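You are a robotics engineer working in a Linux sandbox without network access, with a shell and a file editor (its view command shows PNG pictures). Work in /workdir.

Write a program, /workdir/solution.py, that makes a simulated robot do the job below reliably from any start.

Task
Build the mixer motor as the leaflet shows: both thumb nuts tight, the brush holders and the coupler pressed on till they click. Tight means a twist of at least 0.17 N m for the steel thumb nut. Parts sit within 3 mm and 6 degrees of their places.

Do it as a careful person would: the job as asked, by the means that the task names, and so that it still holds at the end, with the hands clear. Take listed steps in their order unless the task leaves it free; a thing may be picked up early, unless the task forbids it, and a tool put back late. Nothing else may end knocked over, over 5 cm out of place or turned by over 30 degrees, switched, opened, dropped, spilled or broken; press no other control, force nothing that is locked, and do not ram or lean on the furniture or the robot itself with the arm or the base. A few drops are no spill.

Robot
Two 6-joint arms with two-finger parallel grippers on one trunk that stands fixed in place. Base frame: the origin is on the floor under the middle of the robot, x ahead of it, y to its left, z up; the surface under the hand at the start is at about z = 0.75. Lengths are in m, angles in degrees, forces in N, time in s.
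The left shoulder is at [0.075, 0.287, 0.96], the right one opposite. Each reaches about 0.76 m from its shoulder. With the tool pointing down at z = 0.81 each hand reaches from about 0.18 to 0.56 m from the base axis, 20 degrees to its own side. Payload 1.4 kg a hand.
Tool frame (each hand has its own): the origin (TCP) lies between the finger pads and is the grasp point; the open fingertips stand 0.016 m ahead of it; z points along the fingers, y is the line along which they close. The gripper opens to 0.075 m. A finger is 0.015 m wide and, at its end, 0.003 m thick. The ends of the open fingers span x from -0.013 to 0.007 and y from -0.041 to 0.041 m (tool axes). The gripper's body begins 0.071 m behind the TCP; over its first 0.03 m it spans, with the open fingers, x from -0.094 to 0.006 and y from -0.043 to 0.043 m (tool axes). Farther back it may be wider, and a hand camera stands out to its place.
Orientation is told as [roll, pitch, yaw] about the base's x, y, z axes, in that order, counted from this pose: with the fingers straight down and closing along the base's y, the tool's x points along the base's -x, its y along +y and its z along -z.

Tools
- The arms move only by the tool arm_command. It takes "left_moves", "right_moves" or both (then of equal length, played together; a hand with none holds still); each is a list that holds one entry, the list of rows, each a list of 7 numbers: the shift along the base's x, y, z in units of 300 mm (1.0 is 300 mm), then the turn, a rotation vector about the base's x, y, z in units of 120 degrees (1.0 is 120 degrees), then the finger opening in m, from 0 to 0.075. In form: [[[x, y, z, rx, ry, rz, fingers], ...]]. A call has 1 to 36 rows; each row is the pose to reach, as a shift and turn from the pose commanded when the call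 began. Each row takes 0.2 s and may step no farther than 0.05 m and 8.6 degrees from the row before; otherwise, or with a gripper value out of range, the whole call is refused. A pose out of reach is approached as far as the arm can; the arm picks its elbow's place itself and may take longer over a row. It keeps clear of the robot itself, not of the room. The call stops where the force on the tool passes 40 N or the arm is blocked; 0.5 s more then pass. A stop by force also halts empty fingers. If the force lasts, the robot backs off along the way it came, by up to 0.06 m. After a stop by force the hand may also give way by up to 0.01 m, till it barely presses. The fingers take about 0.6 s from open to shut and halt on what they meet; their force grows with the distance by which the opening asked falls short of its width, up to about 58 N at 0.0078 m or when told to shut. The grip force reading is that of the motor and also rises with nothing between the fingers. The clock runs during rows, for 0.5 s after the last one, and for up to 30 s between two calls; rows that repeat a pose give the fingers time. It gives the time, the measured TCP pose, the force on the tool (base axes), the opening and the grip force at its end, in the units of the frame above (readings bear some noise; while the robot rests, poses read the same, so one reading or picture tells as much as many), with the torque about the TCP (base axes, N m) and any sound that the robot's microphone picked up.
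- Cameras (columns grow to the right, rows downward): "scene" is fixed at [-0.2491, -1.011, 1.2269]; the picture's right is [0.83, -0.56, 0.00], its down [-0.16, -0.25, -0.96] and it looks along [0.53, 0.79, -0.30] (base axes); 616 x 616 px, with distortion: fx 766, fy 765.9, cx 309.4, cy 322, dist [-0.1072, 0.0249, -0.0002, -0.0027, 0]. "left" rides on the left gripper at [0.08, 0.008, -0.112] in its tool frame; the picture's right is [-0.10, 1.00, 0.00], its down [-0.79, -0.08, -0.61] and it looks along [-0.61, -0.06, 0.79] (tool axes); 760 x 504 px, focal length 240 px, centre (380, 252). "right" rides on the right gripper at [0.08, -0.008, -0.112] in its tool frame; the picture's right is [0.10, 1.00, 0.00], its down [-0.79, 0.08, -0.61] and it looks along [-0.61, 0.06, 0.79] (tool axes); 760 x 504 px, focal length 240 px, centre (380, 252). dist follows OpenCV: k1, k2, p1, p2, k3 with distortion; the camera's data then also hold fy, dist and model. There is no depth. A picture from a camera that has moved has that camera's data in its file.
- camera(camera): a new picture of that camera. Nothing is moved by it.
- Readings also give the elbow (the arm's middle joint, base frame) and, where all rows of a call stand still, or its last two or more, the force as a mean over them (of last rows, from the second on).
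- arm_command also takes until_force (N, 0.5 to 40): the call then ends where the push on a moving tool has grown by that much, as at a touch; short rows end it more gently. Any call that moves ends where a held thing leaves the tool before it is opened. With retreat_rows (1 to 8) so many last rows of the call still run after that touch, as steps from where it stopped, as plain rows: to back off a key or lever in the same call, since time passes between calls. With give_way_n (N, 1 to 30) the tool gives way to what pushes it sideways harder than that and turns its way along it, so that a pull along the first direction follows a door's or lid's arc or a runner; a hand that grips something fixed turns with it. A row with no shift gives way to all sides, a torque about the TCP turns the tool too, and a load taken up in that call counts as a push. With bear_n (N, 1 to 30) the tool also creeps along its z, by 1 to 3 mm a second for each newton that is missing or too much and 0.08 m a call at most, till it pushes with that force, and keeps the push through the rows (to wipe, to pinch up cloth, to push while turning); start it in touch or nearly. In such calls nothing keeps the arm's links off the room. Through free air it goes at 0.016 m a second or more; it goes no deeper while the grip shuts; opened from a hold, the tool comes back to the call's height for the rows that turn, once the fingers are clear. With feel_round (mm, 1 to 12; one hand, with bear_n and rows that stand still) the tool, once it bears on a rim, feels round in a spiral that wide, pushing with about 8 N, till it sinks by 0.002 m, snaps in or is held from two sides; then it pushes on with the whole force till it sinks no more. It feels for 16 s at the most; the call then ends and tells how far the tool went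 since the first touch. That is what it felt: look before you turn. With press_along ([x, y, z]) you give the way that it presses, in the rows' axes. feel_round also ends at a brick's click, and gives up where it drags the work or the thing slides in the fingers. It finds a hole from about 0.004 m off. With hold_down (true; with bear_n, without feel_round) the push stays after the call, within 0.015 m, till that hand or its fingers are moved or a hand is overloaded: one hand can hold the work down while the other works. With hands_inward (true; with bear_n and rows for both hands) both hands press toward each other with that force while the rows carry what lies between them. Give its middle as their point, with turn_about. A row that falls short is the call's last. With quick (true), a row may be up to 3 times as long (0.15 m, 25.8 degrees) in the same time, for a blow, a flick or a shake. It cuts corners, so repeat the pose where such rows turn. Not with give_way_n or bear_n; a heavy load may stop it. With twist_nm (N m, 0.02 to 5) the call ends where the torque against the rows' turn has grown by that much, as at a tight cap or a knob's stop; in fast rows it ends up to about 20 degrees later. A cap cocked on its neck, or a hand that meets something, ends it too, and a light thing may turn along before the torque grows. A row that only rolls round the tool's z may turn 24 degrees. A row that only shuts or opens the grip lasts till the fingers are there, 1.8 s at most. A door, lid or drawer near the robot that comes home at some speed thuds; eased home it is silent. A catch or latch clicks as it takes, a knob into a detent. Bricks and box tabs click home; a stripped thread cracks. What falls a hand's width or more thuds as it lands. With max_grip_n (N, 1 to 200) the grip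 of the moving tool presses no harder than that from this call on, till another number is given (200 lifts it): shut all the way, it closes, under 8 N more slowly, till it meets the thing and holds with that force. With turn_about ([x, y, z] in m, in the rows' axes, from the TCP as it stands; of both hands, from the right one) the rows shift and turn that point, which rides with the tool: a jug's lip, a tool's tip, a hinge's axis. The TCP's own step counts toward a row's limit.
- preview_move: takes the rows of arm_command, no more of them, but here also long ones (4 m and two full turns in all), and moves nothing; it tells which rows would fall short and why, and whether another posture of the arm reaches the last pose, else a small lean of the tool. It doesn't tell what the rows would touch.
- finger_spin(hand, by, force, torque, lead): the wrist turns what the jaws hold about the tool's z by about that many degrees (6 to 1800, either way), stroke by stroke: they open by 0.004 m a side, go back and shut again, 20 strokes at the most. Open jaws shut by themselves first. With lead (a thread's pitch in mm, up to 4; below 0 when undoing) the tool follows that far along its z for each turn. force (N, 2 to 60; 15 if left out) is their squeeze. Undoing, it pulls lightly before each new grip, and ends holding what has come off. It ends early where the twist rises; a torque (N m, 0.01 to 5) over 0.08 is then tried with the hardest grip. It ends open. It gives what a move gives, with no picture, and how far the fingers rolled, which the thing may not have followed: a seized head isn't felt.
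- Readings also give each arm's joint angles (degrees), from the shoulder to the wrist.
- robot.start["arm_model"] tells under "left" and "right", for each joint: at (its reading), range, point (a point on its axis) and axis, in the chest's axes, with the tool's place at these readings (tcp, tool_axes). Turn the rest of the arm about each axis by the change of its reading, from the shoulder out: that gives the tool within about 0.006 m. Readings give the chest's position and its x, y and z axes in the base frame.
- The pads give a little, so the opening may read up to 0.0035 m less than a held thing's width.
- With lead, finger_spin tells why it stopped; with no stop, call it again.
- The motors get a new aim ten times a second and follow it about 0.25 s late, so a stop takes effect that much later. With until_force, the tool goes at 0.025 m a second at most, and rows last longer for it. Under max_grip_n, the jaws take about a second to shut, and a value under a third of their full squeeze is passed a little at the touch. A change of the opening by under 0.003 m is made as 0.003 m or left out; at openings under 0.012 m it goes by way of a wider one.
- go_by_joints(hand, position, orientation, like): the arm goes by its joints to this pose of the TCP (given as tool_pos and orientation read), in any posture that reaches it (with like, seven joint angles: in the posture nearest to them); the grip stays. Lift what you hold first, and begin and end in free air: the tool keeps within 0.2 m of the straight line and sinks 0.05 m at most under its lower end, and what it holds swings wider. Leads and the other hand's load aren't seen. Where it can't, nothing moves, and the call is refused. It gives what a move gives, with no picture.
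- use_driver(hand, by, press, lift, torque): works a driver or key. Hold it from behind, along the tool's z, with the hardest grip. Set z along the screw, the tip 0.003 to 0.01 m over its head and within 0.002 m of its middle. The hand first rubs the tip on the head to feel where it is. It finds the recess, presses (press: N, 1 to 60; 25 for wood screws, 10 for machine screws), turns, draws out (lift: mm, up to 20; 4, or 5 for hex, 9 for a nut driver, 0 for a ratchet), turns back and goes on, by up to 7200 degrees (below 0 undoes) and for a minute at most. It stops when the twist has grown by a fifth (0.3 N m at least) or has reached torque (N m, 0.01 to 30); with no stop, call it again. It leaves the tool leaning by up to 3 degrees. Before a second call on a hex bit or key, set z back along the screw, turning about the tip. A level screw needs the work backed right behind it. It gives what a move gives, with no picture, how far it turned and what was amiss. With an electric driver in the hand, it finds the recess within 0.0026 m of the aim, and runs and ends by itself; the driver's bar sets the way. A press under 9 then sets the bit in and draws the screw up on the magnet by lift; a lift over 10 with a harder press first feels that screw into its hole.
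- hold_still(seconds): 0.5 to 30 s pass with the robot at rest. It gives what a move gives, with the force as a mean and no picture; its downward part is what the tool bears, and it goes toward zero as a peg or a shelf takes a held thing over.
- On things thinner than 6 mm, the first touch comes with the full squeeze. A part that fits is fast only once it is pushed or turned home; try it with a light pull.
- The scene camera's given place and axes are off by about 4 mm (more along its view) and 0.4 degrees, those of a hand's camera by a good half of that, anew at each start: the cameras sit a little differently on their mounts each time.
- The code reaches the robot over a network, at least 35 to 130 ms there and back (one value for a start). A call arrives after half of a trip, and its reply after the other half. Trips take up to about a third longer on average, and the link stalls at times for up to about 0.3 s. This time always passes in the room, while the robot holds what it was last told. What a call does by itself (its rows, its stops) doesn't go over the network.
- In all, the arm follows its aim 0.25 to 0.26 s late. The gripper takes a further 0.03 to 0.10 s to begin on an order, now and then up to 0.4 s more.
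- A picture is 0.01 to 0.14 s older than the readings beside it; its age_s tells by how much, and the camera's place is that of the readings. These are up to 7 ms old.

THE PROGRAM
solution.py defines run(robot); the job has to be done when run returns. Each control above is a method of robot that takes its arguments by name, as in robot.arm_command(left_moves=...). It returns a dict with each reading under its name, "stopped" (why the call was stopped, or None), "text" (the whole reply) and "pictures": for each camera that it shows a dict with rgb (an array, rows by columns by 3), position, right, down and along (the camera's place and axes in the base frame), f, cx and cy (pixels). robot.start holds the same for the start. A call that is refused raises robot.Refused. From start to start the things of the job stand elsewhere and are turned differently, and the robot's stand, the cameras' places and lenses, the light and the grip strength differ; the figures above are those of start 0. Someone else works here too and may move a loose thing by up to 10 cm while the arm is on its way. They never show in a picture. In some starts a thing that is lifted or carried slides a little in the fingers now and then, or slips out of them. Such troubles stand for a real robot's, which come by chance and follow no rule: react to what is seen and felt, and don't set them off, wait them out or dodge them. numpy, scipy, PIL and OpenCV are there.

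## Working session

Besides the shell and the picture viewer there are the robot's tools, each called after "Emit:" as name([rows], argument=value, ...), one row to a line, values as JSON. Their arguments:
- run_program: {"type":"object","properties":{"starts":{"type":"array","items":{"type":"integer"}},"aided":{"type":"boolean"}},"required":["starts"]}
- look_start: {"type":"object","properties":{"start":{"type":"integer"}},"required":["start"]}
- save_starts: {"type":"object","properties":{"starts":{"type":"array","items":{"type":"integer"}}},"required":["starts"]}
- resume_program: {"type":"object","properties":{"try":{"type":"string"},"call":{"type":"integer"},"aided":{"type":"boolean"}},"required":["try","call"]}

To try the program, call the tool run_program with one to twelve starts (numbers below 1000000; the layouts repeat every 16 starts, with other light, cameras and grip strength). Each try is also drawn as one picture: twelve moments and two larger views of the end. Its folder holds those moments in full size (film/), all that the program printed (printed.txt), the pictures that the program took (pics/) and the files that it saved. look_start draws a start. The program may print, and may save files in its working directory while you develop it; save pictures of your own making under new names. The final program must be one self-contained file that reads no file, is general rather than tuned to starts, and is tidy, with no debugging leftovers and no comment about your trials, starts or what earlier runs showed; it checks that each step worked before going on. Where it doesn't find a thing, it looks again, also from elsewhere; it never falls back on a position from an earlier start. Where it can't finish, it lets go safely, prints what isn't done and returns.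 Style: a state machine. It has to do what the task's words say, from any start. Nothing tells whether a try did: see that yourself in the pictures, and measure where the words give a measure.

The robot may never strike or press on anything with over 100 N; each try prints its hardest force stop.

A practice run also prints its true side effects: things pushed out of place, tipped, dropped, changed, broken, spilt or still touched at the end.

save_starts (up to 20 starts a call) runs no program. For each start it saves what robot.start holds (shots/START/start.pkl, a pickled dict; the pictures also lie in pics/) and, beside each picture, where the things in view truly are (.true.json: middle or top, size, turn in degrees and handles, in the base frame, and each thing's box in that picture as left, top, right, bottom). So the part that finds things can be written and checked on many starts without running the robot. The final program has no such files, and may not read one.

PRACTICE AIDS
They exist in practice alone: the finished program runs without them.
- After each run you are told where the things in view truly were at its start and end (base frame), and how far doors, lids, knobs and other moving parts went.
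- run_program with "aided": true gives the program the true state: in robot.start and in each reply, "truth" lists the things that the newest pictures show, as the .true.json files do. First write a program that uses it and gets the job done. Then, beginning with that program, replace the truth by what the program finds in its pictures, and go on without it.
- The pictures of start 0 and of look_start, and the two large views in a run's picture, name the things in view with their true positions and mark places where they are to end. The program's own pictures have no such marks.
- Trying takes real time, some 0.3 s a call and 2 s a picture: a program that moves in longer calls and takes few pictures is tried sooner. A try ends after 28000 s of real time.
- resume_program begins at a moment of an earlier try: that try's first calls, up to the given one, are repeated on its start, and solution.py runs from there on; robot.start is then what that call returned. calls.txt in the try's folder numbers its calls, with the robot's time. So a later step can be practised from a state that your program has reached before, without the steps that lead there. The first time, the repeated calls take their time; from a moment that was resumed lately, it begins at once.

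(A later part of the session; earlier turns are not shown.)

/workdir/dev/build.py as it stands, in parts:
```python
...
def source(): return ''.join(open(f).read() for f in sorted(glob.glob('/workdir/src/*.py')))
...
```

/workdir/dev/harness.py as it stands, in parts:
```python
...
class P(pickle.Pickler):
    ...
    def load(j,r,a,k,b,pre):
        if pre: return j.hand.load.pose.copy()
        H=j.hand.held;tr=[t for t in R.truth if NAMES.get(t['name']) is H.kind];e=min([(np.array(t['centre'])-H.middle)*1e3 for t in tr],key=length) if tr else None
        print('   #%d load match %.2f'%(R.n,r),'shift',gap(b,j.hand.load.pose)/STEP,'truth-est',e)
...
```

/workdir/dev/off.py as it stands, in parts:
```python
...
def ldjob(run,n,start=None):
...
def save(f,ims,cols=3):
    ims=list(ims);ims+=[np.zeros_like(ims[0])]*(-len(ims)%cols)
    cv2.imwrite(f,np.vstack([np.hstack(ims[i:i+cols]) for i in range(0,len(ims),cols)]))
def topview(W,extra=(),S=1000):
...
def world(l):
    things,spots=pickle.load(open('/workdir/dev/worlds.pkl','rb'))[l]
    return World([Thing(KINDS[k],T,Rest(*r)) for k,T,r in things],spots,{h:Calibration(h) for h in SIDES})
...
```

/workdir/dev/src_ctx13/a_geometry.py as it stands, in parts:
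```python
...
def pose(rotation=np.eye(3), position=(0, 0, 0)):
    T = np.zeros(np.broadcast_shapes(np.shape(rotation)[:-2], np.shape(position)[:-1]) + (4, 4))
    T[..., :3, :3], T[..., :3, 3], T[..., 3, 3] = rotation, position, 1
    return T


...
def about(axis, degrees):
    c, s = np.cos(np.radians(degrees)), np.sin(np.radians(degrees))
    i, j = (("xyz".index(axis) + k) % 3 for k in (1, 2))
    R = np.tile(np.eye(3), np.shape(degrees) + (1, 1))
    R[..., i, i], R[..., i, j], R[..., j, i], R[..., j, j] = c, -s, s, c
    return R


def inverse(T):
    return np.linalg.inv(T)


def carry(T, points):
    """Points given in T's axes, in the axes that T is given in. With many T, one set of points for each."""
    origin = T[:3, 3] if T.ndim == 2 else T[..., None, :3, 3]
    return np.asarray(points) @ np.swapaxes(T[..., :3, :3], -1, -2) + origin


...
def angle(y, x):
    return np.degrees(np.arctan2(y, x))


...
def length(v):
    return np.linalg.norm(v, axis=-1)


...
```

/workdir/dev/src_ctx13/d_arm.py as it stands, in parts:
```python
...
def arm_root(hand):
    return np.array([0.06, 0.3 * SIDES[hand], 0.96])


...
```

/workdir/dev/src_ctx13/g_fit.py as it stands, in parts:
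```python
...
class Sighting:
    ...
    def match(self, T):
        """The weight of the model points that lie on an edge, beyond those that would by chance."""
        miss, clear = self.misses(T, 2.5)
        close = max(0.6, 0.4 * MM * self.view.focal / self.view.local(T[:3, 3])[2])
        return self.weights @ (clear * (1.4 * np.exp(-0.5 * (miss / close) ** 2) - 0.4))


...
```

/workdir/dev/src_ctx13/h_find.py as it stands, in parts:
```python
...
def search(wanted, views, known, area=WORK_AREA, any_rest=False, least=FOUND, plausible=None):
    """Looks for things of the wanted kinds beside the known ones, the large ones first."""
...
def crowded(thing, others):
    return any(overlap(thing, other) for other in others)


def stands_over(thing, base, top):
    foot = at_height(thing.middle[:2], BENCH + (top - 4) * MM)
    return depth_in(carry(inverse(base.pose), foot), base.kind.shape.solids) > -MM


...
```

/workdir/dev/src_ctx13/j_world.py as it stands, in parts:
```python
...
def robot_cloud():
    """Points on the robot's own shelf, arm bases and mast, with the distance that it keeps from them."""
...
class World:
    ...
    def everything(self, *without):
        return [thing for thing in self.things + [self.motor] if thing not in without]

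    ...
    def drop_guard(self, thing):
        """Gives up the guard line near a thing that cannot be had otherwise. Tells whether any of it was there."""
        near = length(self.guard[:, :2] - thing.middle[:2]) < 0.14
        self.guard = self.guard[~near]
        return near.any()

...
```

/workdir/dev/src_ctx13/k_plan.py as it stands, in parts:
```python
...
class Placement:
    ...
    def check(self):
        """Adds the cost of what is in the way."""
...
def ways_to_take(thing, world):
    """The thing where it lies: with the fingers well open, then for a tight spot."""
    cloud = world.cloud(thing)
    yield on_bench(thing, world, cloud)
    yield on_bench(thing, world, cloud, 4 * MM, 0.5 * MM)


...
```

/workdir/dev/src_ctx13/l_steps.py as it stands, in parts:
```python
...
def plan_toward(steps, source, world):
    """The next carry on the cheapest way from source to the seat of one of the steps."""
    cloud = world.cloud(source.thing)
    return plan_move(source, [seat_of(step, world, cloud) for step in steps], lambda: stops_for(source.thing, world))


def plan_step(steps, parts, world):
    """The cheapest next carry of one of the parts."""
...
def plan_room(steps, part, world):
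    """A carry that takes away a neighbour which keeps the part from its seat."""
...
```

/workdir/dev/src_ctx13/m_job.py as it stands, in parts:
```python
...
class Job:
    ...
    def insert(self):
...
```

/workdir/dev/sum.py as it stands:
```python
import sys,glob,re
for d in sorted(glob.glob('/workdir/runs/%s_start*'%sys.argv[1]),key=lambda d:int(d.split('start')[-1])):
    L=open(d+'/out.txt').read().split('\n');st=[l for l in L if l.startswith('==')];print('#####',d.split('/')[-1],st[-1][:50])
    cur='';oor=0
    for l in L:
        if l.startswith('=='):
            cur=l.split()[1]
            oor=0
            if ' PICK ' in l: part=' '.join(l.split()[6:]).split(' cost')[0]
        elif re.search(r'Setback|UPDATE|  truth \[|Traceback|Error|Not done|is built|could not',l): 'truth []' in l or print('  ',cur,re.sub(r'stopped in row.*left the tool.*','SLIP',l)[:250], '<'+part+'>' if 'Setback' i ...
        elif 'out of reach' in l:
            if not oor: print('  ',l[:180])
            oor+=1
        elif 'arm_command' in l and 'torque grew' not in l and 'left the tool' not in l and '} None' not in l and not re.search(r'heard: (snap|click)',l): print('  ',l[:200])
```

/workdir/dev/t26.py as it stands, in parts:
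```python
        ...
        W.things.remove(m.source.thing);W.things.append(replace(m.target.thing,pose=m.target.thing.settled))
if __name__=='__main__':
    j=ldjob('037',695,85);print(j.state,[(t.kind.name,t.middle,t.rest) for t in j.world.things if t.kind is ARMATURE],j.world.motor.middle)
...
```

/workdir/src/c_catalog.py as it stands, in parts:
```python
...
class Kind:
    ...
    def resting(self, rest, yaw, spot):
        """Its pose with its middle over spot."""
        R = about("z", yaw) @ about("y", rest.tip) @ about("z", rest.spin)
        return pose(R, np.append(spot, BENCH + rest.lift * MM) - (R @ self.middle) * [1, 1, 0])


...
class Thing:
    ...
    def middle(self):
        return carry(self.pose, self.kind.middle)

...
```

Emit:
run_program(starts=[104,105,106,107,108,109,110,111], aided=true)

```text
start 104: the program ran to its end; ended at 1300 s after 742 calls; force stops 0; side effects: none; picture: runs/041_start104/film.png
truly, at the start (base frame, m): motor frame middle [0.457, 0.093, 0.804], turned -1.0 degrees; ball bearing middle [0.275, 0.144, 0.755], turned -81.0 degrees; ball bearing middle [0.277, 0.278, 0.755], turned 145.0 degrees; long brass pillar middle [0.363, -0.06, 0.769], turned -92.0 degrees; short blue pillar middle [0.355, 0.11, 0.76], turned 33.0 degrees; long brass pillar middle [0.319, -0.1, 0.769], turned 34.0 degrees; short blue pillar middle [0.454, -0.043, 0.76], turned -79.0 degrees; stator middle [0.498, 0.392, 0.766], turned -62.0 degrees; armature middle [0.381, -0.111, 0.811], turned 146.0 degrees; bearing bridge middle [0.384, 0.237, 0.756], turned -113.0 degrees; cooling fan middle [0.486, 0.278, 0.759], turned -78.0 degrees; brush holder middle [0.317, 0.038, 0.758], turned -142.0 degrees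; steel thumb nut middle [0.512, -0.343, 0.757], turned 37.0 degrees; brush holder middle [0.551, -0.188, 0.758], turned -178.0 degrees; steel thumb nut middle [0.398, 0.01, 0.757], turned 118.0 degrees; black coupler middle [0.343, 0.394, 0.759], turned 19.0 degrees
truly, at the end (base frame, m): motor frame middle [0.382, 0.035, 0.804], turned 23.0 degrees; ball bearing middle [0.382, 0.035, 0.774], turned -112.0 degrees; ball bearing middle [0.382, 0.035, 0.855], turned 64.0 degrees; long brass pillar middle [0.419, 0.05, 0.783], turned -63.0 degrees; short blue pillar middle [0.344, 0.02, 0.832], turned 23.0 degrees; long brass pillar middle [0.345, 0.019, 0.783], turned 44.0 degrees; short blue pillar middle [0.418, 0.05, 0.832], turned 133.0 degrees; stator middle [0.382, 0.035, 0.812], turned -157.0 degrees; armature middle [0.381, 0.035, 0.829], turned -156.0 degrees; bearing bridge middle [0.382, 0.035, 0.848], turned -157.0 degrees; cooling fan middle [0.381, 0.035, 0.869], turned 20.0 degrees; brush holder middle [0.393, 0.009, 0.782], turned 24.0 degrees; steel thumb nut middle [0.345, 0.019, 0.857], turned -17.0 degrees; steel thumb nut middle [0.419, 0.05, 0.857], turned 150.0 degrees; black coupler middle [0.381, 0.035, 0.888], turned 82.0 degrees; peg board middle [0.495, -0.175, 0.761], turned -90.0 degrees
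end State.END left 0 t 1299.6 calls 742 real 1487 MB 394

start 105: the program ran to its end; ended at 1429 s after 831 calls; force stops 0; side effects: none; picture: runs/041_start105/film.png
truly, at the start (base frame, m): motor frame middle [0.525, -0.003, 0.804], turned 180.0 degrees; ball bearing middle [0.41, -0.077, 0.755], turned 44.0 degrees; ball bearing middle [0.38, 0.135, 0.755], turned -65.0 degrees; long brass pillar middle [0.615, -0.352, 0.769], turned 138.0 degrees; short blue pillar middle [0.407, -0.023, 0.76], turned -90.0 degrees; long brass pillar middle [0.479, -0.365, 0.769], turned 57.0 degrees; short blue pillar middle [0.34, -0.064, 0.76], turned -29.0 degrees; stator middle [0.354, 0.395, 0.766], turned 14.0 degrees; armature middle [0.348, -0.205, 0.811], turned -38.0 degrees; bearing bridge middle [0.54, 0.269, 0.756], turned -104.0 degrees; cooling fan middle [0.373, 0.274, 0.759], turned -12.0 degrees; brush holder middle [0.512, 0.086, 0.758], turned -17.0 degrees; steel thumb nut middle [0.475, -0.292, 0.757], turned -76.0 degrees; brush holder middle [0.584, 0.132, 0.758], turned -46.0 degrees; steel thumb nut middle [0.604, -0.237, 0.757], turned -1.0 degrees; black coupler middle [0.594, 0.37, 0.759], turned 50.0 degrees
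truly, at the end (base frame, m): motor frame middle [0.395, 0.038, 0.804], turned -139.0 degrees; ball bearing middle [0.394, 0.038, 0.774], turned 23.0 degrees; ball bearing middle [0.394, 0.038, 0.855], turned -63.0 degrees; long brass pillar middle [0.425, 0.065, 0.783], turned -176.0 degrees; short blue pillar middle [0.425, 0.064, 0.832], turned -74.0 degrees; long brass pillar middle [0.365, 0.012, 0.783], turned 66.0 degrees; short blue pillar middle [0.364, 0.011, 0.832], turned -108.0 degrees; stator middle [0.394, 0.039, 0.812], turned 42.0 degrees; armature middle [0.394, 0.038, 0.829], turned -37.0 degrees; bearing bridge middle [0.395, 0.038, 0.848], turned -139.0 degrees; cooling fan middle [0.394, 0.038, 0.869], turned -18.0 degrees; brush holder middle [0.413, 0.017, 0.783], turned 42.0 degrees; steel thumb nut middle [0.425, 0.065, 0.857], turned -52.0 degrees; brush holder middle [0.376, 0.059, 0.782], turned 41.0 degrees; steel thumb nut middle [0.364, 0.012, 0.857], turned -76.0 degrees; black coupler middle [0.394, 0.038, 0.888], turned -8.0 degrees
end State.END left 0 t 1428.9 calls 831 real 1680 MB 388

start 106: the program ran to its end; ended at 1215 s after 719 calls; force stops 0; side effects: none; picture: runs/041_start106/film.png
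truly, at the start (base frame, m): motor frame middle [0.524, -0.036, 0.804], turned -95.0 degrees; ball bearing middle [0.359, -0.032, 0.755], turned 46.0 degrees; ball bearing middle [0.407, -0.25, 0.755], turned -153.0 degrees; long brass pillar middle [0.443, -0.056, 0.769], turned 112.0 degrees; short blue pillar middle [0.624, -0.318, 0.76], turned 142.0 degrees; long brass pillar middle [0.462, -0.185, 0.769], turned -164.0 degrees; short blue pillar middle [0.608, -0.054, 0.76], turned -127.0 degrees; stator middle [0.518, 0.242, 0.766], turned -148.0 degrees; armature middle [0.341, -0.265, 0.811], turned 119.0 degrees; bearing bridge middle [0.384, 0.049, 0.756], turned 152.0 degrees; cooling fan middle [0.583, 0.121, 0.759], turned -62.0 degrees; brush holder middle [0.468, 0.07, 0.758], turned -168.0 degrees; steel thumb nut middle [0.539, -0.451, 0.757], turned -70.0 degrees; brush holder middle [0.396, -0.107, 0.758], turned -114.0 degrees; steel thumb nut middle [0.492, -0.302, 0.757], turned 178.0 degrees; black coupler middle [0.358, 0.126, 0.759], turned 46.0 degrees
truly, at the end (base frame, m): motor frame middle [0.42, -0.134, 0.804], turned -140.0 degrees; ball bearing middle [0.42, -0.134, 0.774], turned -3.0 degrees; ball bearing middle [0.407, -0.25, 0.755], turned -153.0 degrees; long brass pillar middle [0.451, -0.108, 0.783], turned 62.0 degrees; short blue pillar middle [0.451, -0.108, 0.832], turned 151.0 degrees; long brass pillar middle [0.39, -0.159, 0.783], turned 169.0 degrees; short blue pillar middle [0.514, -0.088, 0.756], turned -68.0 degrees; stator middle [0.419, -0.135, 0.812], turned -140.0 degrees; armature middle [0.42, -0.134, 0.829], turned 123.0 degrees; bearing bridge middle [0.384, 0.049, 0.756], turned 152.0 degrees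; cooling fan middle [0.583, 0.121, 0.759], turned -62.0 degrees; brush holder middle [0.438, -0.156, 0.782], turned 40.0 degrees; steel thumb nut middle [0.539, -0.451, 0.757], turned -70.0 degrees; brush holder middle [0.402, -0.113, 0.783], turned -140.0 degrees; steel thumb nut middle [0.492, -0.302, 0.757], turned 178.0 degrees; black coupler middle [0.358, 0.126, 0.759], turned 46.0 degrees
end State.END left 7 t 1214.9 calls 719 real 1163 MB 398

start 107: the program ran to its end; ended at 1288 s after 746 calls; force stops 0; side effects: none; picture: runs/041_start107/film.png
truly, at the start (base frame, m): motor frame middle [0.502, -0.035, 0.804], turned 82.0 degrees; ball bearing middle [0.32, -0.027, 0.755], turned -135.0 degrees; ball bearing middle [0.411, -0.019, 0.755], turned 130.0 degrees; long brass pillar middle [0.369, -0.422, 0.769], turned 37.0 degrees; short blue pillar middle [0.506, -0.377, 0.76], turned -49.0 degrees; long brass pillar middle [0.339, -0.085, 0.769], turned 83.0 degrees; short blue pillar middle [0.363, -0.305, 0.76], turned -158.0 degrees; stator middle [0.47, 0.129, 0.766], turned -1.0 degrees; armature middle [0.417, -0.265, 0.811], turned 33.0 degrees; bearing bridge middle [0.279, -0.151, 0.756], turned -95.0 degrees; cooling fan middle [0.488, 0.221, 0.759], turned 92.0 degrees; brush holder middle [0.36, 0.083, 0.758], turned 69.0 degrees; steel thumb nut middle [0.387, -0.095, 0.757], turned -3.0 degrees; brush holder middle [0.376, -0.194, 0.758], turned 8.0 degrees; steel thumb nut middle [0.574, -0.265, 0.757], turned -71.0 degrees; black coupler middle [0.376, 0.218, 0.759], turned -81.0 degrees
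truly, at the end (base frame, m): motor frame middle [0.394, 0.026, 0.804], turned 57.0 degrees; ball bearing middle [0.394, 0.026, 0.774], turned -62.0 degrees; ball bearing middle [0.394, 0.025, 0.855], turned 61.0 degrees; long brass pillar middle [0.373, -0.007, 0.783], turned 60.0 degrees; short blue pillar middle [0.372, -0.008, 0.832], turned -131.0 degrees; stator middle [0.394, 0.026, 0.812], turned 56.0 degrees; armature middle [0.394, 0.026, 0.83], turned 90.0 degrees; bearing bridge middle [0.395, 0.025, 0.848], turned -124.0 degrees; cooling fan middle [0.394, 0.026, 0.869], turned 87.0 degrees; brush holder middle [0.418, 0.01, 0.783], turned -123.0 degrees; steel thumb nut middle [0.372, -0.008, 0.857], turned 116.0 degrees; brush holder middle [0.371, 0.041, 0.782], turned 57.0 degrees; steel thumb nut middle [0.416, 0.059, 0.857], turned 75.0 degrees; black coupler middle [0.394, 0.026, 0.888], turned -36.0 degrees; peg board middle [0.495, -0.225, 0.761], turned -90.0 degrees; casing middle [0.562, 0.59, 0.759], turned -95.0 degrees
end State.END left 0 t 1288.3 calls 746 real 1586 MB 397

start 108: the program ran to its end; ended at 1333 s after 768 calls; force stops 0; side effects: none; picture: runs/041_start108/film.png
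truly, at the start (base frame, m): motor frame middle [0.516, 0.033, 0.804], turned -153.0 degrees; ball bearing middle [0.404, 0.051, 0.755], turned -144.0 degrees; ball bearing middle [0.348, 0.275, 0.755], turned -97.0 degrees; long brass pillar middle [0.385, -0.009, 0.769], turned 49.0 degrees; short blue pillar middle [0.579, -0.261, 0.76], turned -44.0 degrees; long brass pillar middle [0.509, -0.08, 0.777], turned 103.0 degrees; short blue pillar middle [0.579, -0.181, 0.76], turned 61.0 degrees; stator middle [0.473, 0.186, 0.766], turned 31.0 degrees; armature middle [0.46, -0.269, 0.811], turned 105.0 degrees; bearing bridge middle [0.446, 0.285, 0.756], turned -162.0 degrees; cooling fan middle [0.549, 0.303, 0.759], turned 7.0 degrees; brush holder middle [0.59, -0.341, 0.758], turned 163.0 degrees; steel thumb nut middle [0.336, -0.008, 0.757], turned -71.0 degrees; brush holder middle [0.378, -0.316, 0.758], turned 91.0 degrees; steel thumb nut middle [0.372, -0.098, 0.757], turned 129.0 degrees; black coupler middle [0.36, 0.113, 0.759], turned -62.0 degrees
truly, at the end (base frame, m): motor frame middle [0.402, 0.029, 0.804], turned -123.0 degrees; ball bearing middle [0.402, 0.028, 0.774], turned 58.0 degrees; ball bearing middle [0.402, 0.029, 0.855], turned -92.0 degrees; long brass pillar middle [0.381, -0.005, 0.783], turned 63.0 degrees; short blue pillar middle [0.38, -0.005, 0.832], turned -13.0 degrees; stator middle [0.402, 0.028, 0.812], turned 57.0 degrees; armature middle [0.402, 0.028, 0.829], turned 152.0 degrees; bearing bridge middle [0.402, 0.029, 0.848], turned -123.0 degrees; cooling fan middle [0.402, 0.028, 0.869], turned -6.0 degrees; brush holder middle [0.426, 0.013, 0.782], turned -123.0 degrees; steel thumb nut middle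 [0.381, -0.005, 0.857], turned -158.0 degrees; brush holder middle [0.379, 0.044, 0.782], turned 57.0 degrees; steel thumb nut middle [0.424, 0.062, 0.857], turned -48.0 degrees; black coupler middle [0.402, 0.028, 0.888], turned -65.0 degrees
end State.END left 0 t 1333.2 calls 768 real 1619 MB 404

start 109: the program ran to its end; ended at 1251 s after 692 calls; force stops 0; side effects: none; picture: runs/041_start109/film.png
truly, at the start (base frame, m): motor frame middle [0.419, 0.102, 0.804], turned -96.0 degrees; ball bearing middle [0.259, 0.059, 0.755], turned 102.0 degrees; ball bearing middle [0.313, 0.04, 0.755], turned -39.0 degrees; long brass pillar middle [0.51, 0.135, 0.769], turned 95.0 degrees; short blue pillar middle [0.326, 0.25, 0.76], turned -145.0 degrees; long brass pillar middle [0.504, 0.049, 0.769], turned 107.0 degrees; short blue pillar middle [0.495, -0.328, 0.76], turned -175.0 degrees; stator middle [0.208, 0.166, 0.766], turned -143.0 degrees; armature middle [0.375, -0.057, 0.811], turned -110.0 degrees; bearing bridge middle [0.384, 0.269, 0.756], turned -93.0 degrees; cooling fan middle [0.304, 0.326, 0.759], turned -160.0 degrees; brush holder middle [0.393, -0.268, 0.758], turned 15.0 degrees; steel thumb nut middle [0.233, -0.128, 0.757], turned 45.0 degrees; brush holder middle [0.249, -0.288, 0.758], turned -100.0 degrees; steel thumb nut middle [0.509, -0.142, 0.757], turned -73.0 degrees; black coupler middle [0.296, 0.125, 0.759], turned -178.0 degrees
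truly, at the end (base frame, m): motor frame middle [0.397, 0.068, 0.804], turned -119.0 degrees; ball bearing middle [0.397, 0.068, 0.774], turned -130.0 degrees; ball bearing middle [0.397, 0.068, 0.855], turned -59.0 degrees; long brass pillar middle [0.417, 0.103, 0.783], turned 82.0 degrees; short blue pillar middle [0.378, 0.033, 0.832], turned 156.0 degrees; long brass pillar middle [0.377, 0.032, 0.783], turned 92.0 degrees; stator middle [0.396, 0.068, 0.812], turned -118.0 degrees; armature middle [0.397, 0.068, 0.829], turned -110.0 degrees; bearing bridge middle [0.398, 0.067, 0.848], turned -119.0 degrees; cooling fan middle [0.397, 0.068, 0.869], turned -142.0 degrees; brush holder middle [0.372, 0.081, 0.783], turned 62.0 degrees; steel thumb nut middle [0.378, 0.033, 0.857], turned -24.0 degrees; brush holder middle [0.421, 0.055, 0.783], turned -119.0 degrees; steel thumb nut middle [0.416, 0.103, 0.857], turned -13.0 degrees; black coupler middle [0.397, 0.068, 0.888], turned 173.0 degrees; casing middle [0.512, 0.69, 0.759], turned -95.0 degrees
end State.END left 0 t 1250.7 calls 692 real 1555 MB 395

start 110: the program ran to its end; ended at 1398 s after 783 calls; force stops 0; side effects: none; picture: runs/041_start110/film.png
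truly, at the start (base frame, m): motor frame middle [0.495, 0.077, 0.804], turned 29.0 degrees; ball bearing middle [0.44, 0.366, 0.755], turned -9.0 degrees; ball bearing middle [0.363, 0.405, 0.755], turned -134.0 degrees; long brass pillar middle [0.342, 0.038, 0.769], turned 152.0 degrees; short blue pillar middle [0.476, -0.244, 0.76], turned 31.0 degrees; long brass pillar middle [0.508, -0.312, 0.769], turned -40.0 degrees; short blue pillar middle [0.486, -0.15, 0.76], turned -46.0 degrees; stator middle [0.568, 0.231, 0.766], turned -81.0 degrees; armature middle [0.35, -0.147, 0.811], turned 31.0 degrees; bearing bridge middle [0.448, 0.267, 0.756], turned 122.0 degrees; cooling fan middle [0.548, 0.372, 0.759], turned -32.0 degrees; brush holder middle [0.442, -0.031, 0.758], turned -58.0 degrees; steel thumb nut middle [0.353, 0.151, 0.757], turned 155.0 degrees; brush holder middle [0.602, -0.075, 0.758], turned 53.0 degrees; steel thumb nut middle [0.413, -0.262, 0.757], turned -131.0 degrees; black coupler middle [0.616, 0.451, 0.759], turned 157.0 degrees
truly, at the end (base frame, m): motor frame middle [0.406, 0.019, 0.804], turned 54.0 degrees; ball bearing middle [0.406, 0.019, 0.774], turned 65.0 degrees; ball bearing middle [0.407, 0.019, 0.855], turned -110.0 degrees; long brass pillar middle [0.43, 0.052, 0.783], turned 162.0 degrees; short blue pillar middle [0.384, -0.013, 0.832], turned -26.0 degrees; long brass pillar middle [0.383, -0.014, 0.783], turned -14.0 degrees; short blue pillar middle [0.43, 0.052, 0.832], turned 33.0 degrees; stator middle [0.406, 0.02, 0.812], turned -126.0 degrees; armature middle [0.407, 0.019, 0.829], turned 72.0 degrees; bearing bridge middle [0.407, 0.019, 0.848], turned 54.0 degrees; cooling fan middle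 [0.407, 0.018, 0.869], turned -30.0 degrees; brush holder middle [0.429, 0.002, 0.783], turned -126.0 degrees; steel thumb nut middle [0.383, -0.014, 0.857], turned -127.0 degrees; brush holder middle [0.384, 0.035, 0.783], turned -126.0 degrees; steel thumb nut middle [0.43, 0.051, 0.857], turned 62.0 degrees; black coupler middle [0.407, 0.019, 0.888], turned 101.0 degrees
end State.END left 0 t 1397.9 calls 783 real 1602 MB 388

start 111: the program ran to its end; ended at 1329 s after 707 calls; force stops 0; side effects: none; picture: runs/041_start111/film.png
truly, at the start (base frame, m): motor frame middle [0.28, -0.198, 0.804], turned -135.0 degrees; ball bearing middle [0.535, 0.158, 0.755], turned 96.0 degrees; ball bearing middle [0.494, 0.209, 0.755], turned -37.0 degrees; long brass pillar middle [0.353, 0.037, 0.769], turned -39.0 degrees; short blue pillar middle [0.405, 0.015, 0.76], turned -28.0 degrees; long brass pillar middle [0.385, -0.221, 0.769], turned 151.0 degrees; short blue pillar middle [0.495, 0.035, 0.76], turned 178.0 degrees; stator middle [0.503, 0.321, 0.766], turned 24.0 degrees; armature middle [0.354, -0.02, 0.811], turned 76.0 degrees; bearing bridge middle [0.374, 0.251, 0.756], turned 161.0 degrees; cooling fan middle [0.367, 0.453, 0.759], turned 108.0 degrees; brush holder middle [0.505, 0.094, 0.758], turned 147.0 degrees; steel thumb nut middle [0.55, -0.149, 0.757], turned -103.0 degrees; brush holder middle [0.272, 0.058, 0.758], turned -53.0 degrees; steel thumb nut middle [0.542, 0.008, 0.757], turned -146.0 degrees; black coupler middle [0.411, 0.161, 0.759], turned -159.0 degrees
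truly, at the end (base frame, m): motor frame middle [0.332, -0.154, 0.804], turned -132.0 degrees; ball bearing middle [0.332, -0.154, 0.855], turned -164.0 degrees; ball bearing middle [0.332, -0.154, 0.774], turned 3.0 degrees; long brass pillar middle [0.305, -0.183, 0.783], turned -36.0 degrees; short blue pillar middle [0.359, -0.124, 0.832], turned -60.0 degrees; long brass pillar middle [0.359, -0.124, 0.783], turned 140.0 degrees; short blue pillar middle [0.306, -0.183, 0.832], turned 165.0 degrees; stator middle [0.332, -0.155, 0.812], turned 48.0 degrees; armature middle [0.332, -0.154, 0.829], turned 78.0 degrees; bearing bridge middle [0.332, -0.154, 0.848], turned 48.0 degrees; cooling fan middle [0.333, -0.154, 0.869], turned -101.0 degrees; brush holder middle [0.311, -0.135, 0.782], turned -132.0 degrees; steel thumb nut middle [0.359, -0.124, 0.857], turned 84.0 degrees; brush holder middle [0.353, -0.173, 0.783], turned 48.0 degrees; steel thumb nut middle [0.305, -0.184, 0.857], turned -82.0 degrees; black coupler middle [0.332, -0.154, 0.888], turned 97.0 degrees
end State.END left 0 t 1328.6 calls 707 real 1502 MB 397
```

```bash
cd /workdir && python3 dev/sum.py 041 | cut -c1-220 | grep -v "is built" | head -50
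```

```text
##### 041_start104 == #739 FINISH t=1294 real=1485 cpu=95 
##### 041_start105 == #828 FINISH t=1423 real=1678 cpu=88 
      #129 arm_command {} None ['left hand out of reach, approached as far as the arm can: row 5 (row 5: joint 4 at its end (1 is at the shoulder); short by 0.01 m and 0.0 degrees)']
   #346 Setback in PICK: the right hand was stopped: SLIP <armature right pitch 16 pinch 0>
   #355    #365 UPDATE lost [] found [('armature', array([ 0.34, -0.21,  0.81]), (0,0))] missing [] 
   #403 Setback in BRING: the left hand was stopped: SLIP <blue pillar left pitch 0 pinch 0>
   #404    #414 UPDATE lost [] found [('blue pillar', array([0.4 , 0.2 , 0.76]), (0,0))] missing [] 
##### 041_start106 == #718 FINISH t=1202 real=1159 cpu=189 
   #300 Setback in BRING: the right hand was stopped: SLIP <brass pillar right pitch 0 pinch 0>
   #301    #311 UPDATE lost [] found [('brass pillar', array([ 0.44, -0.33,  0.76]), (90,7))] missing [] 
   #457 Setback in BRING: the right hand was stopped: SLIP <blue pillar right pitch 32 pinch 0>
   #458    #468 UPDATE lost [] found [('blue pillar', array([ 0.52, -0.09,  0.76]), (90,7))] missing [] 
   #468 Setback in PLAN: no grasp brings the blue pillar to its place <blue pillar right pitch 32 pinch 0>
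   #468    #476 UPDATE lost [] found [] missing [] 
   #476 Setback in PLAN: no grasp brings the blue pillar to its place <blue pillar right pitch 32 pinch 0>
   #476    #484 UPDATE lost [] found [] missing [] 
   #476    #534 UPDATE lost [] found [] missing [] 
   #534 Setback in PLAN: no grasp brings the blue pillar to its place <blue pillar right pitch 32 pinch 0>
   #534    #542 UPDATE lost [] found [] missing [] 
   #542 Setback in PLAN: no grasp brings the blue pillar to its place <blue pillar right pitch 32 pinch 0>
   #542    #550 UPDATE lost [] found [] missing [] 
   #550 Setback in PLAN: no grasp brings the blue pillar to its place <blue pillar right pitch 32 pinch 0>
   #550    #558 UPDATE lost [] found [] missing [] 
   #558 Setback in PLAN: no grasp brings the blue pillar to its place <blue pillar right pitch 32 pinch 0>
   #558    #568 UPDATE lost [] found [] missing [] 
   #558    #618 UPDATE lost [] found [] missing [] 
   #618 Setback in PLAN: no grasp brings the blue pillar to its place <blue pillar right pitch 32 pinch 0>
   #618    #628 UPDATE lost [] found [] missing [] 
   #628 Setback in PLAN: no grasp brings the blue pillar to its place <blue pillar right pitch 32 pinch 0>
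   #628    #638 UPDATE lost [] found [] missing [] 
   #638 Setback in PLAN: no grasp brings the blue pillar to its place <blue pillar right pitch 32 pinch 0>
   #638    #648 UPDATE lost [] found [] missing [] 
   #648 Setback in PLAN: no grasp brings the blue pillar to its place <blue pillar right pitch 32 pinch 0>
   #648    #658 UPDATE lost [] found [] missing [] 
   #648    #708 UPDATE lost [] found [] missing [] 
   #708 Setback in PLAN: no grasp brings the blue pillar to its place <blue pillar right pitch 32 pinch 0>
   #708    #718 UPDATE lost [] found [] missing [] 
   #718 Setback in PLAN: no grasp brings the blue pillar to its place <blue pillar right pitch 32 pinch 0>
   #718 Not done: blue pillar, bridge, thumb nut, thumb nut, bearing, fan, coupler 
##### 041_start107 == #743 FINISH t=1283 real=1584 cpu=84 
##### 041_start108 == #765 FINISH t=1327 real=1616 cpu=86 
   #177 Setback in PICK: the brush holder is not where it was <brush holder right pitch 56 pinch 1>
   #183    #193 UPDATE lost [] found [('brush holder', array([ 0.45, -0.35,  0.76]), (90,7.9))] missing [] 
##### 041_start109 == #688 FINISH t=1243 real=1551 cpu=86 
   #52 Setback in PICK: the bearing is not where it was <bearing right pitch 0 pinch 0>
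   #57    #68 UPDATE lost [] found [('bearing', array([ 0.34, -0.02,  0.75]), (0,0))] missing [] 
##### 041_start110 == #780 FINISH t=1392 real=1599 cpu=93 
   #566 Setback in BRING: the right hand was stopped: SLIP <thumb nut right pitch 0 pinch 0>
   #569    #579 UPDATE lost [] found [('thumb nut', array([ 0.36, -0.14,  0.76]), (0,0))] missing [] 
##### 041_start111 == #703 FINISH t=1319 real=1497 cpu=105 
```

```bash
cd /workdir/dev && cat > t27.py <<'E'
from t26 import *
j=ldjob('041',476,106);W=j.world
b=[t for t in W.things if t.kind is BLUE][0];print(b.middle,b.pose[:3,2],length(b.middle[:2]-arm_root('right')[:2]),angle(*(b.middle-arm_root('right'))[1::-1]))
for s in ways_to_take(b,W):
    print('before',np.isfinite(s.costs).sum((1,2)),'after',np.isfinite(s.check().costs).sum((1,2)))
save('top.png',[topview(W)],1)
E
python3 t27.py
cat > t28.py <<'E'
from t26 import *
j=ldjob('041',476,106);W=j.world;W.things=[t for t in W.things if t.kind is BOARD];W.motor.pose=pose(about('z',40),[.39,.09,.75]);W.fitted=[];W.motor.kind=FRAME
W.clutter=robot_cloud();W.guard=np.zeros((0,3));W.things=[]
want=sys.argv[1:]
for st in STAGES[:8]+STAGES[9:]:
    k=st[0].kind
    if want and not any(w in k.name for w in want): continue
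    for rest in k.rests:
        row=[]
        for d in (.45,.50,.55,.60):
            s=''
            for yaw in (range(0,180 if k.reversible or not rest.on_side else 360,30) if rest.on_side or k.period==180 else [0]):
                t=Thing(k,k.resting(rest,yaw,arm_root('right')[:2]+[d,0]),rest);W.things=[t]
                m=next(filter(None,(plan_toward(st,src,W) for src in ways_to_take(t,W))),None);s+='.' if m is None else '%x'%min(int(m.cost/2),15)
            row.append(s)
        print(k.name,(rest.tip,rest.spin),row,flush=True)
E
(timeout 560 python3 t28.py pillar bearing stator bridge fan > c1.txt &  timeout 560 python3 t28.py holder nut coupler armature > c2.txt; wait); cat c1.txt c2.txt
```

```text
[ 0.52 -0.09  0.76] [0.93 0.36 0.  ] 0.5024632703997898 24.934044535698103
before [ 1 11] after [0 0]
before [ 1 11] after [0 0]
bearing (0, 0) ['1', '1', '1', '4']
bearing (90, 0) ['666666', '666766', '666966', '666.66']
brass pillar (0, 0) ['0', '0', '0', '1']
brass pillar (90, 0) ['333433', '333433', '333.33', '334.43']
stator (0, 0) ['000000', '000000', '001.10', '114.41']
blue pillar (0, 0) ['0', '0', '0', '1']
blue pillar (90, 0) ['333433', '333433', '333.33', '334.43']
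bridge (0, 0) ['111111', '111111', '111.11', '124.42']
fan (0, 0) ['0', '0', '0', '1']
brush holder (90, 0) ['777566665577', '778666666687', '998866666888', '99a9666669a9']
brush holder (0, 0) ['112221', '122222', '333332', '443334']
brush holder (180, 0) ['eeccce', 'eeccce', 'ffc.cf', 'ffc.cf']
brush holder (55, 90) ['...3333333..', '...3333333..', '....33333...', '....33333...']
armature (0, 0) ['0', '0', '0', '1']
armature (90, 0) ['554222222345', '555322222355', '555.22222.65', '666.22222.66']
thumb nut (0, 0) ['2', '2', '5', '5']
thumb nut (90, 0) ['999877777899', 'aaa9777778aa', 'bbaa77777aab', 'bbc.77777.cb']
thumb nut (180, 0) ['d', 'd', 'd', 'd']
coupler (0, 0) ['0', '0', '1', '3']
coupler (90, 0) ['777554445577', '777554445577', '988854445888', '999.54445.99']
coupler (180, 0) ['a', 'a', 'a', 'a']
```

```bash
cd /workdir && cat > dev/t29.py <<'E'
import glob,re
for d in sorted(glob.glob('/workdir/runs/0[234]*_start*')):
    if d.split('/')[-1][:3] in ('031','033','034','035','036','038'): continue
    try: L=open(d+'/out.txt').read().split('\n')
    except: continue
    pick=None;ev=None
    for l in L:
        m=re.match(r'== #(\d+) PICK .*cpu=\d+ (.*) (left|right) pitch (-?\d+).*?array\(\[(.*?)\]\), (\(.*?\))\) -> (.*)',l)
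        if m and not ev: pick=m
        if l.startswith('Setback') and ('SLIP' in l or 'not where it was' in l) and not ev: ev='SLIP '+l.split()[2] if 'SLIP' in l else 'moved'
        m=re.search(r"UPDATE.*found \[(.*)\] missing (.*)",l)
        if m and ev and pick:
            print(d[-11:].replace('_start',':'),ev,pick[2],pick[4],pick[5].replace(' ',''),pick[6],'->',re.sub(r"\('.*?', array|[ \[\]]",'',m[1]),m[2] if m[2]!='[]' else '');ev=None
E
python3 dev/t29.py | sort -k2,2 -s
```

```text
028:40 moved bearing 8 0.27,0.14,0.75 (0, 0) ->  ['armature', 'bearing']
028:41 moved brush holder 0 0.51,0.09,0.76 (90, 7.9) -> (0.54,0.15,0.76),(90,7.9)) 
028:41 moved stator 0 0.35,0.4,0.77 (0, 0) ->  ['stator']
028:41 moved bridge 0 0.53,0.27,0.76 (0, 0) ->  ['bridge']
028:41 moved thumb nut 0 0.6,-0.24,0.76 (0, 0) -> (0.6,-0.24,0.76),(0,0)) 
028:42 moved stator 32 0.52,0.24,0.77 (0, 0) ->  ['stator']
028:47 moved coupler 24 0.41,0.16,0.76 (0, 0) ->  ['coupler']
029:50 moved thumb nut 8 0.49,0.06,0.76 (0, 0) -> (0.45,0.02,0.76),(0,0)) 
030:55 moved fan -4 0.2,0.13,0.76 (0, 0) -> (0.2,0.13,0.76),(0,0)) 
030:57 moved bearing 0 0.38,0.14,0.75 (0, 0) -> (0.42,0.21,0.76),(0,0)) 
030:61 moved blue pillar 16 0.5,-0.33,0.76 (0, 0) -> (0.46,-0.25,0.76),(0,0)) 
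030:63 moved bearing -16 0.25,-0.02,0.75 (0, 0) -> (0.29,-0.08,0.76),(0,0)) 
037:83 moved thumb nut 4 0.48,-0.41,0.76 (0, 0) -> (0.42,-0.41,0.76),(0,0)) 
037:84 moved brush holder 0 0.39,0.04,0.76 (0, 0) ->  ['brush holder']
037:84 moved brush holder 48 0.61,0.53,0.76 (0, 0) -> (0.66,0.62,0.76),(90,7.9)) 
037:84 moved brush holder -40 0.66,0.62,0.76 (90, 7.9) -> (0.66,0.62,0.76),(90,7.9)) 
037:84 moved brush holder -40 0.66,0.62,0.76 (90, 7.9) -> (0.62,0.52,0.76),(90,7.9)) 
037:87 moved fan 0 0.2,0.13,0.76 (0, 0) -> (0.2,0.13,0.76),(0,0)) 
039:91 moved brush holder -44 0.38,-0.19,0.76 (90,7.9) -> (0.43,-0.17,0.76),(90,7.9)) 
41:108 moved brush holder 56 0.38,-0.32,0.76 (90,7.9) -> (0.45,-0.35,0.76),(90,7.9)) 
41:109 moved bearing 0 0.31,0.04,0.75 (0,0) -> (0.34,-0.02,0.75),(0,0)) 
```

```bash
cd /workdir && sed -i "s/'SLIP' in l/'left the' in l/g" dev/t29.py && python3 dev/t29.py | grep SLIP; for s in 91:039 108:041 109:041; do python3 - <<E
import sys; sys.path.insert(0,'dev')
import pickle,glob
s,r='$s'.split(':');fs=sorted(glob.glob(f'runs/{r}_start{s}/v/*'))[:90];seen={}
for f in fs:
    for t in pickle.load(open(f,'rb'))['truth'] or []:
        if 'holder' in t['name'] or 'ball' in t['name']:
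            k=(t['name'],tuple(round(x,2) for x in t['centre']))
            if k not in seen and t['centre'][2]<.76: seen[k]=1;print(s,f[-8:-4],t['name'],t['centre'],t['yaw'],t['tilt'])
E
done
```

```text
028:41 SLIP BRING: bridge 0 0.54,0.27,0.76 (0, 0) -> (0.53,0.27,0.76),(0,0)) 
028:41 SLIP BRING: thumb nut 0 0.33,-0.06,0.76 (0, 0) -> (0.33,-0.06,0.76),(0,0)) 
028:41 SLIP PICK: thumb nut 0 0.39,-0.22,0.76 (0, 0) -> (0.38,-0.22,0.76),(0,0)) 
028:45 SLIP BRING: fan 4 0.3,0.33,0.76 (0, 0) -> (0.31,0.33,0.76),(0,0)) 
029:48 SLIP BRING: thumb nut 0 0.36,-0.05,0.76 (0, 0) -> (0.37,-0.04,0.76),(0,0)) 
029:53 SLIP PICK: brass pillar 0 0.37,0.,0.77 (0, 0) -> (0.37,0.,0.77),(0,0)) 
030:62 SLIP BRING: thumb nut 0 0.41,-0.26,0.76 (0, 0) -> (0.39,-0.19,0.76),(0,0)) 
032:77 SLIP BRING: brush holder -44 0.39,-0.27,0.76 (90, 7.9) -> (0.37,-0.09,0.76),(90,7.9)) 
032:77 SLIP PICK: armature 12 0.38,-0.06,0.81 (0, 0) -> (0.37,-0.05,0.81),(0,0)) 
032:77 SLIP BRING: blue pillar 0 0.33,0.25,0.76 (0, 0) -> (0.35,0.26,0.76),(0,0)) 
037:81 SLIP BRING: armature 8 0.47,-0.36,0.81 (0, 0) -> (0.5,-0.13,0.76),(0,0)) ['armature']
037:84 SLIP RELEASE: bearing -16 0.42,0.1,0.75 (0, 0) ->  ['brush holder']
037:86 SLIP BRING: brush holder -8 0.5,-0.23,0.76 (90, 7.9) -> (0.49,-0.24,0.76),(90,7.9)) 
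037:86 SLIP BRING: brush holder 56 0.51,-0.23,0.76 (90, 7.9) -> (0.44,0.08,0.76),(90,7.9)) 
039:95 SLIP BRING: brush holder 56 0.32,0.19,0.76 (90,7.9) -> (0.28,0.07,0.76),(90,7.9)) 
039:95 SLIP BRING: stator 4 0.5,0.32,0.77 (0,0) -> (0.46,0.22,0.77),(0,0)) 
41:105 SLIP PICK: armature 16 0.35,-0.2,0.81 (0,0) -> (0.34,-0.21,0.81),(0,0)) 
41:105 SLIP BRING: blue pillar 0 0.4,0.2,0.76 (0,0) -> (0.4,0.2,0.76),(0,0)) 
41:106 SLIP BRING: brass pillar 0 0.43,-0.3,0.77 (0,0) -> (0.44,-0.33,0.76),(90,7)) 
41:106 SLIP BRING: blue pillar 32 0.61,-0.05,0.76 (0,0) -> (0.52,-0.09,0.76),(90,7)) 
41:110 SLIP BRING: thumb nut 0 0.41,-0.26,0.76 (0,0) -> (0.36,-0.14,0.76),(0,0)) 
91 0004 ball bearing [0.32, -0.027, 0.755] -135.0 0
91 0004 ball bearing [0.411, -0.019, 0.755] 130.0 0
91 0004 brush holder [0.36, 0.083, 0.758] 69.0 90
91 0004 brush holder [0.376, -0.194, 0.758] 8.0 90
91 0070 brush holder [0.329, 0.082, 0.758] 60.0 90
91 0088 ball bearing [0.329, -0.216, 0.755] 104.0 0
91 0090 brush holder [0.426, -0.165, 0.758] 13.0 90
91 0115 ball bearing [0.295, -0.048, 0.755] -136.0 0
108 0004 ball bearing [0.404, 0.051, 0.755] -144.0 0
108 0004 ball bearing [0.348, 0.275, 0.755] -97.0 0
108 0004 brush holder [0.59, -0.341, 0.758] 163.0 90
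108 0004 brush holder [0.378, -0.316, 0.758] 91.0 90
108 0069 ball bearing [0.382, 0.211, 0.755] -142.0 0
108 0153 ball bearing [0.335, -0.05, 0.755] -140.0 0
108 0181 brush holder [0.447, -0.352, 0.758] 88.0 90
108 0258 brush holder [0.357, -0.24, 0.758] -60.0 90
109 0004 ball bearing [0.259, 0.059, 0.755] 102.0 0
109 0004 ball bearing [0.313, 0.04, 0.755] -39.0 0
109 0004 brush holder [0.393, -0.268, 0.758] 15.0 90
109 0004 brush holder [0.249, -0.288, 0.758] -100.0 90
109 0055 ball bearing [0.337, -0.019, 0.755] -38.0 0
```

```bash
cd /workdir/dev && cat > t30.py <<'E'
# Monte Carlo: can a part that has slipped be planned for?
from t26 import *
import random
def case(seed):
    rng=np.random.default_rng(seed);fs=sorted(f for r in('037','039','041') for f in glob.glob(f'/workdir/runs/{r}_start*/ck/*_PICK.pkl') if '037_start84' not in f and '037_start85' not in f)
    while True:
        f=fs[rng.integers(len(fs))];run,s=f.split('/')[-3].split('_start');j=ldjob(run,int(f.split('/')[-1][:4]),int(s))
        if j.move is None or j.move.source.thing not in j.world.things: continue
        W=j.world;src=j.move.source.thing;k=src.kind;steps=next(st for st in j.stages if st[0].kind is k);W.things.remove(src)
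        if steps is not j.stages[0]: continue
        for _ in range(30):
            u=rng.random()**1.5;spot=(src.middle+u*(j.move.target.thing.middle-src.middle))[:2]+rng.normal(0,.025,2)
            rest=k.rests[rng.integers(len(k.rests))] if rng.random()<.7 else k.rests[0];yaw=rng.random()*360
            t=Thing(k,k.resting(rest,yaw,spot),rest)
            if crowded(t,W.everything()):
                rest=replace(rest,lift=rest.lift+14);t=Thing(k,k.resting(rest,yaw,spot),rest)
                if crowded(t,W.everything()) or not stands_over(t,W.motor,14): continue
            if cKDTree(W.clutter).query(t.skin)[0].min()<.006: continue
            W.things.append(t);return j,t,steps,f.split('/')[-3:]
def tryplan(j,t,steps):
    W=j.world;m=plan_step(steps,[t],W)
    if not m and W.drop_guard(t): m=plan_step(steps,[t],W)
    return m or plan_room(steps,t,W)
if __name__=='__main__':
    seeds=range(*map(int,sys.argv[1].split(':'))) if ':' in sys.argv[1] else map(int,sys.argv[1:])
    for seed in seeds:
        j,t,steps,f=case(seed);t0=time.time();m=tryplan(j,t,steps)
        rel=carry(inverse(j.world.motor.pose),t.middle)*1e3
        print(seed,'OK' if m else 'NONE',t.kind.name,(t.rest.tip,t.rest.lift),t.middle[:2],'axis',t.pose[:2,2],'in frame',rel[:2].round(),'reach %.2f'%min(length(t.middle[:2]-arm_root(h)[:2]) for h in SIDES),'fitted',len(j.world.fitted),'%.0fs'%(time.time()-t0),m and round(m.cost,1),flush=True)
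E
(timeout 570 python3 t30.py 0:200 > c1.txt &  timeout 570 python3 t30.py 200:400 > c2.txt; wait); cat c1.txt c2.txt | wc -l; grep -h NONE c1.txt c2.txt
```

```text
400
16 NONE bearing (90, 13) [0.32 0.09] axis [0.99 0.14] in frame [-6. 59.] reach 0.33 fitted 12 5s None
25 NONE bearing (0, 0) [ 0.3  -0.02] axis [0. 0.] in frame [-131.  107.] reach 0.37 fitted 0 15s None
43 NONE bearing (90, 13) [0.3  0.01] axis [0.16 0.99] in frame [-100.  111.] reach 0.37 fitted 0 19s None
55 NONE brush holder (55, 19.3) [ 0.33 -0.09] axis [ 0.02 -0.82] in frame [53. 43.] reach 0.35 fitted 1 11s None
69 NONE brush holder (180, 23) [ 0.58 -0.12] axis [ 0. -0.] in frame [-157.   67.] reach 0.55 fitted 1 15s None
73 NONE bearing (0, 0) [0.39 0.09] axis [0. 0.] in frame [-88. 104.] reach 0.39 fitted 0 9s None
113 NONE brush holder (55, 5.3) [0.44 0.14] axis [ 0.36 -0.74] in frame [-23. -62.] reach 0.41 fitted 1 10s None
124 NONE brass pillar (90, 21) [0.42 0.08] axis [ 0.93 -0.37] in frame [ 23. -10.] reach 0.42 fitted 3 11s None
153 NONE brush holder (55, 5.3) [0.5  0.27] axis [ 0.78 -0.25] in frame [-232. -103.] reach 0.44 fitted 1 7s None
158 NONE bearing (0, 0) [ 0.27 -0.06] axis [0. 0.] in frame [-62. 229.] reach 0.31 fitted 0 9s None
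177 NONE blue pillar (0, 0) [ 0.51 -0.22] axis [0. 0.] in frame [-142. -230.] reach 0.46 fitted 7 6s None
191 NONE brush holder (55, 5.3) [0.32 0.07] axis [-0.31 -0.76] in frame [-1. 59.] reach 0.34 fitted 2 10s None
194 NONE blue pillar (90, 21) [0.44 0.03] axis [ 0.96 -0.27] in frame [ 29. -16.] reach 0.46 fitted 8 7s None
204 NONE thumb nut (90, 26.5) [0.41 0.08] axis [0.93 0.36] in frame [ 29. -27.] reach 0.41 fitted 11 7s None
214 NONE bearing (0, 0) [0.41 0.14] axis [0. 0.] in frame [87. 87.] reach 0.38 fitted 0 10s None
215 NONE bearing (90, 13) [0.31 0.05] axis [-0.88 -0.48] in frame [-67. 103.] reach 0.36 fitted 0 22s None
217 NONE thumb nut (0, 14) [ 0.4 -0. ] axis [0. 0.] in frame [-28. -12.] reach 0.45 fitted 11 9s None
226 NONE bridge (0, 0) [0.35 0.13] axis [0. 0.] in frame [30. 70.] reach 0.34 fitted 9 4s None
296 NONE thumb nut (90, 26.5) [ 0.44 -0.11] axis [-0.71  0.7 ] in frame [-24.  31.] reach 0.43 fitted 11 5s None
307 NONE brush holder (180, 23) [ 0.29 -0.12] axis [0. 0.] in frame [-1. 57.] reach 0.29 fitted 2 14s None
330 NONE brush holder (55, 5.3) [ 0.44 -0.26] axis [0.81 0.1 ] in frame [-251. -221.] reach 0.39 fitted 1 10s None
364 NONE brush holder (90, 21.9) [0.41 0.04] axis [0.92 0.38] in frame [23.  5.] reach 0.44 fitted 1 8s None
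369 NONE stator (0, 0) [ 0.4  -0.05] axis [0. 0.] in frame [37. 80.] reach 0.42 fitted 5 2s None
375 NONE brush holder (90, 7.9) [0.36 0.04] axis [0.85 0.53] in frame [-3. 59.] reach 0.40 fitted 1 10s None
```

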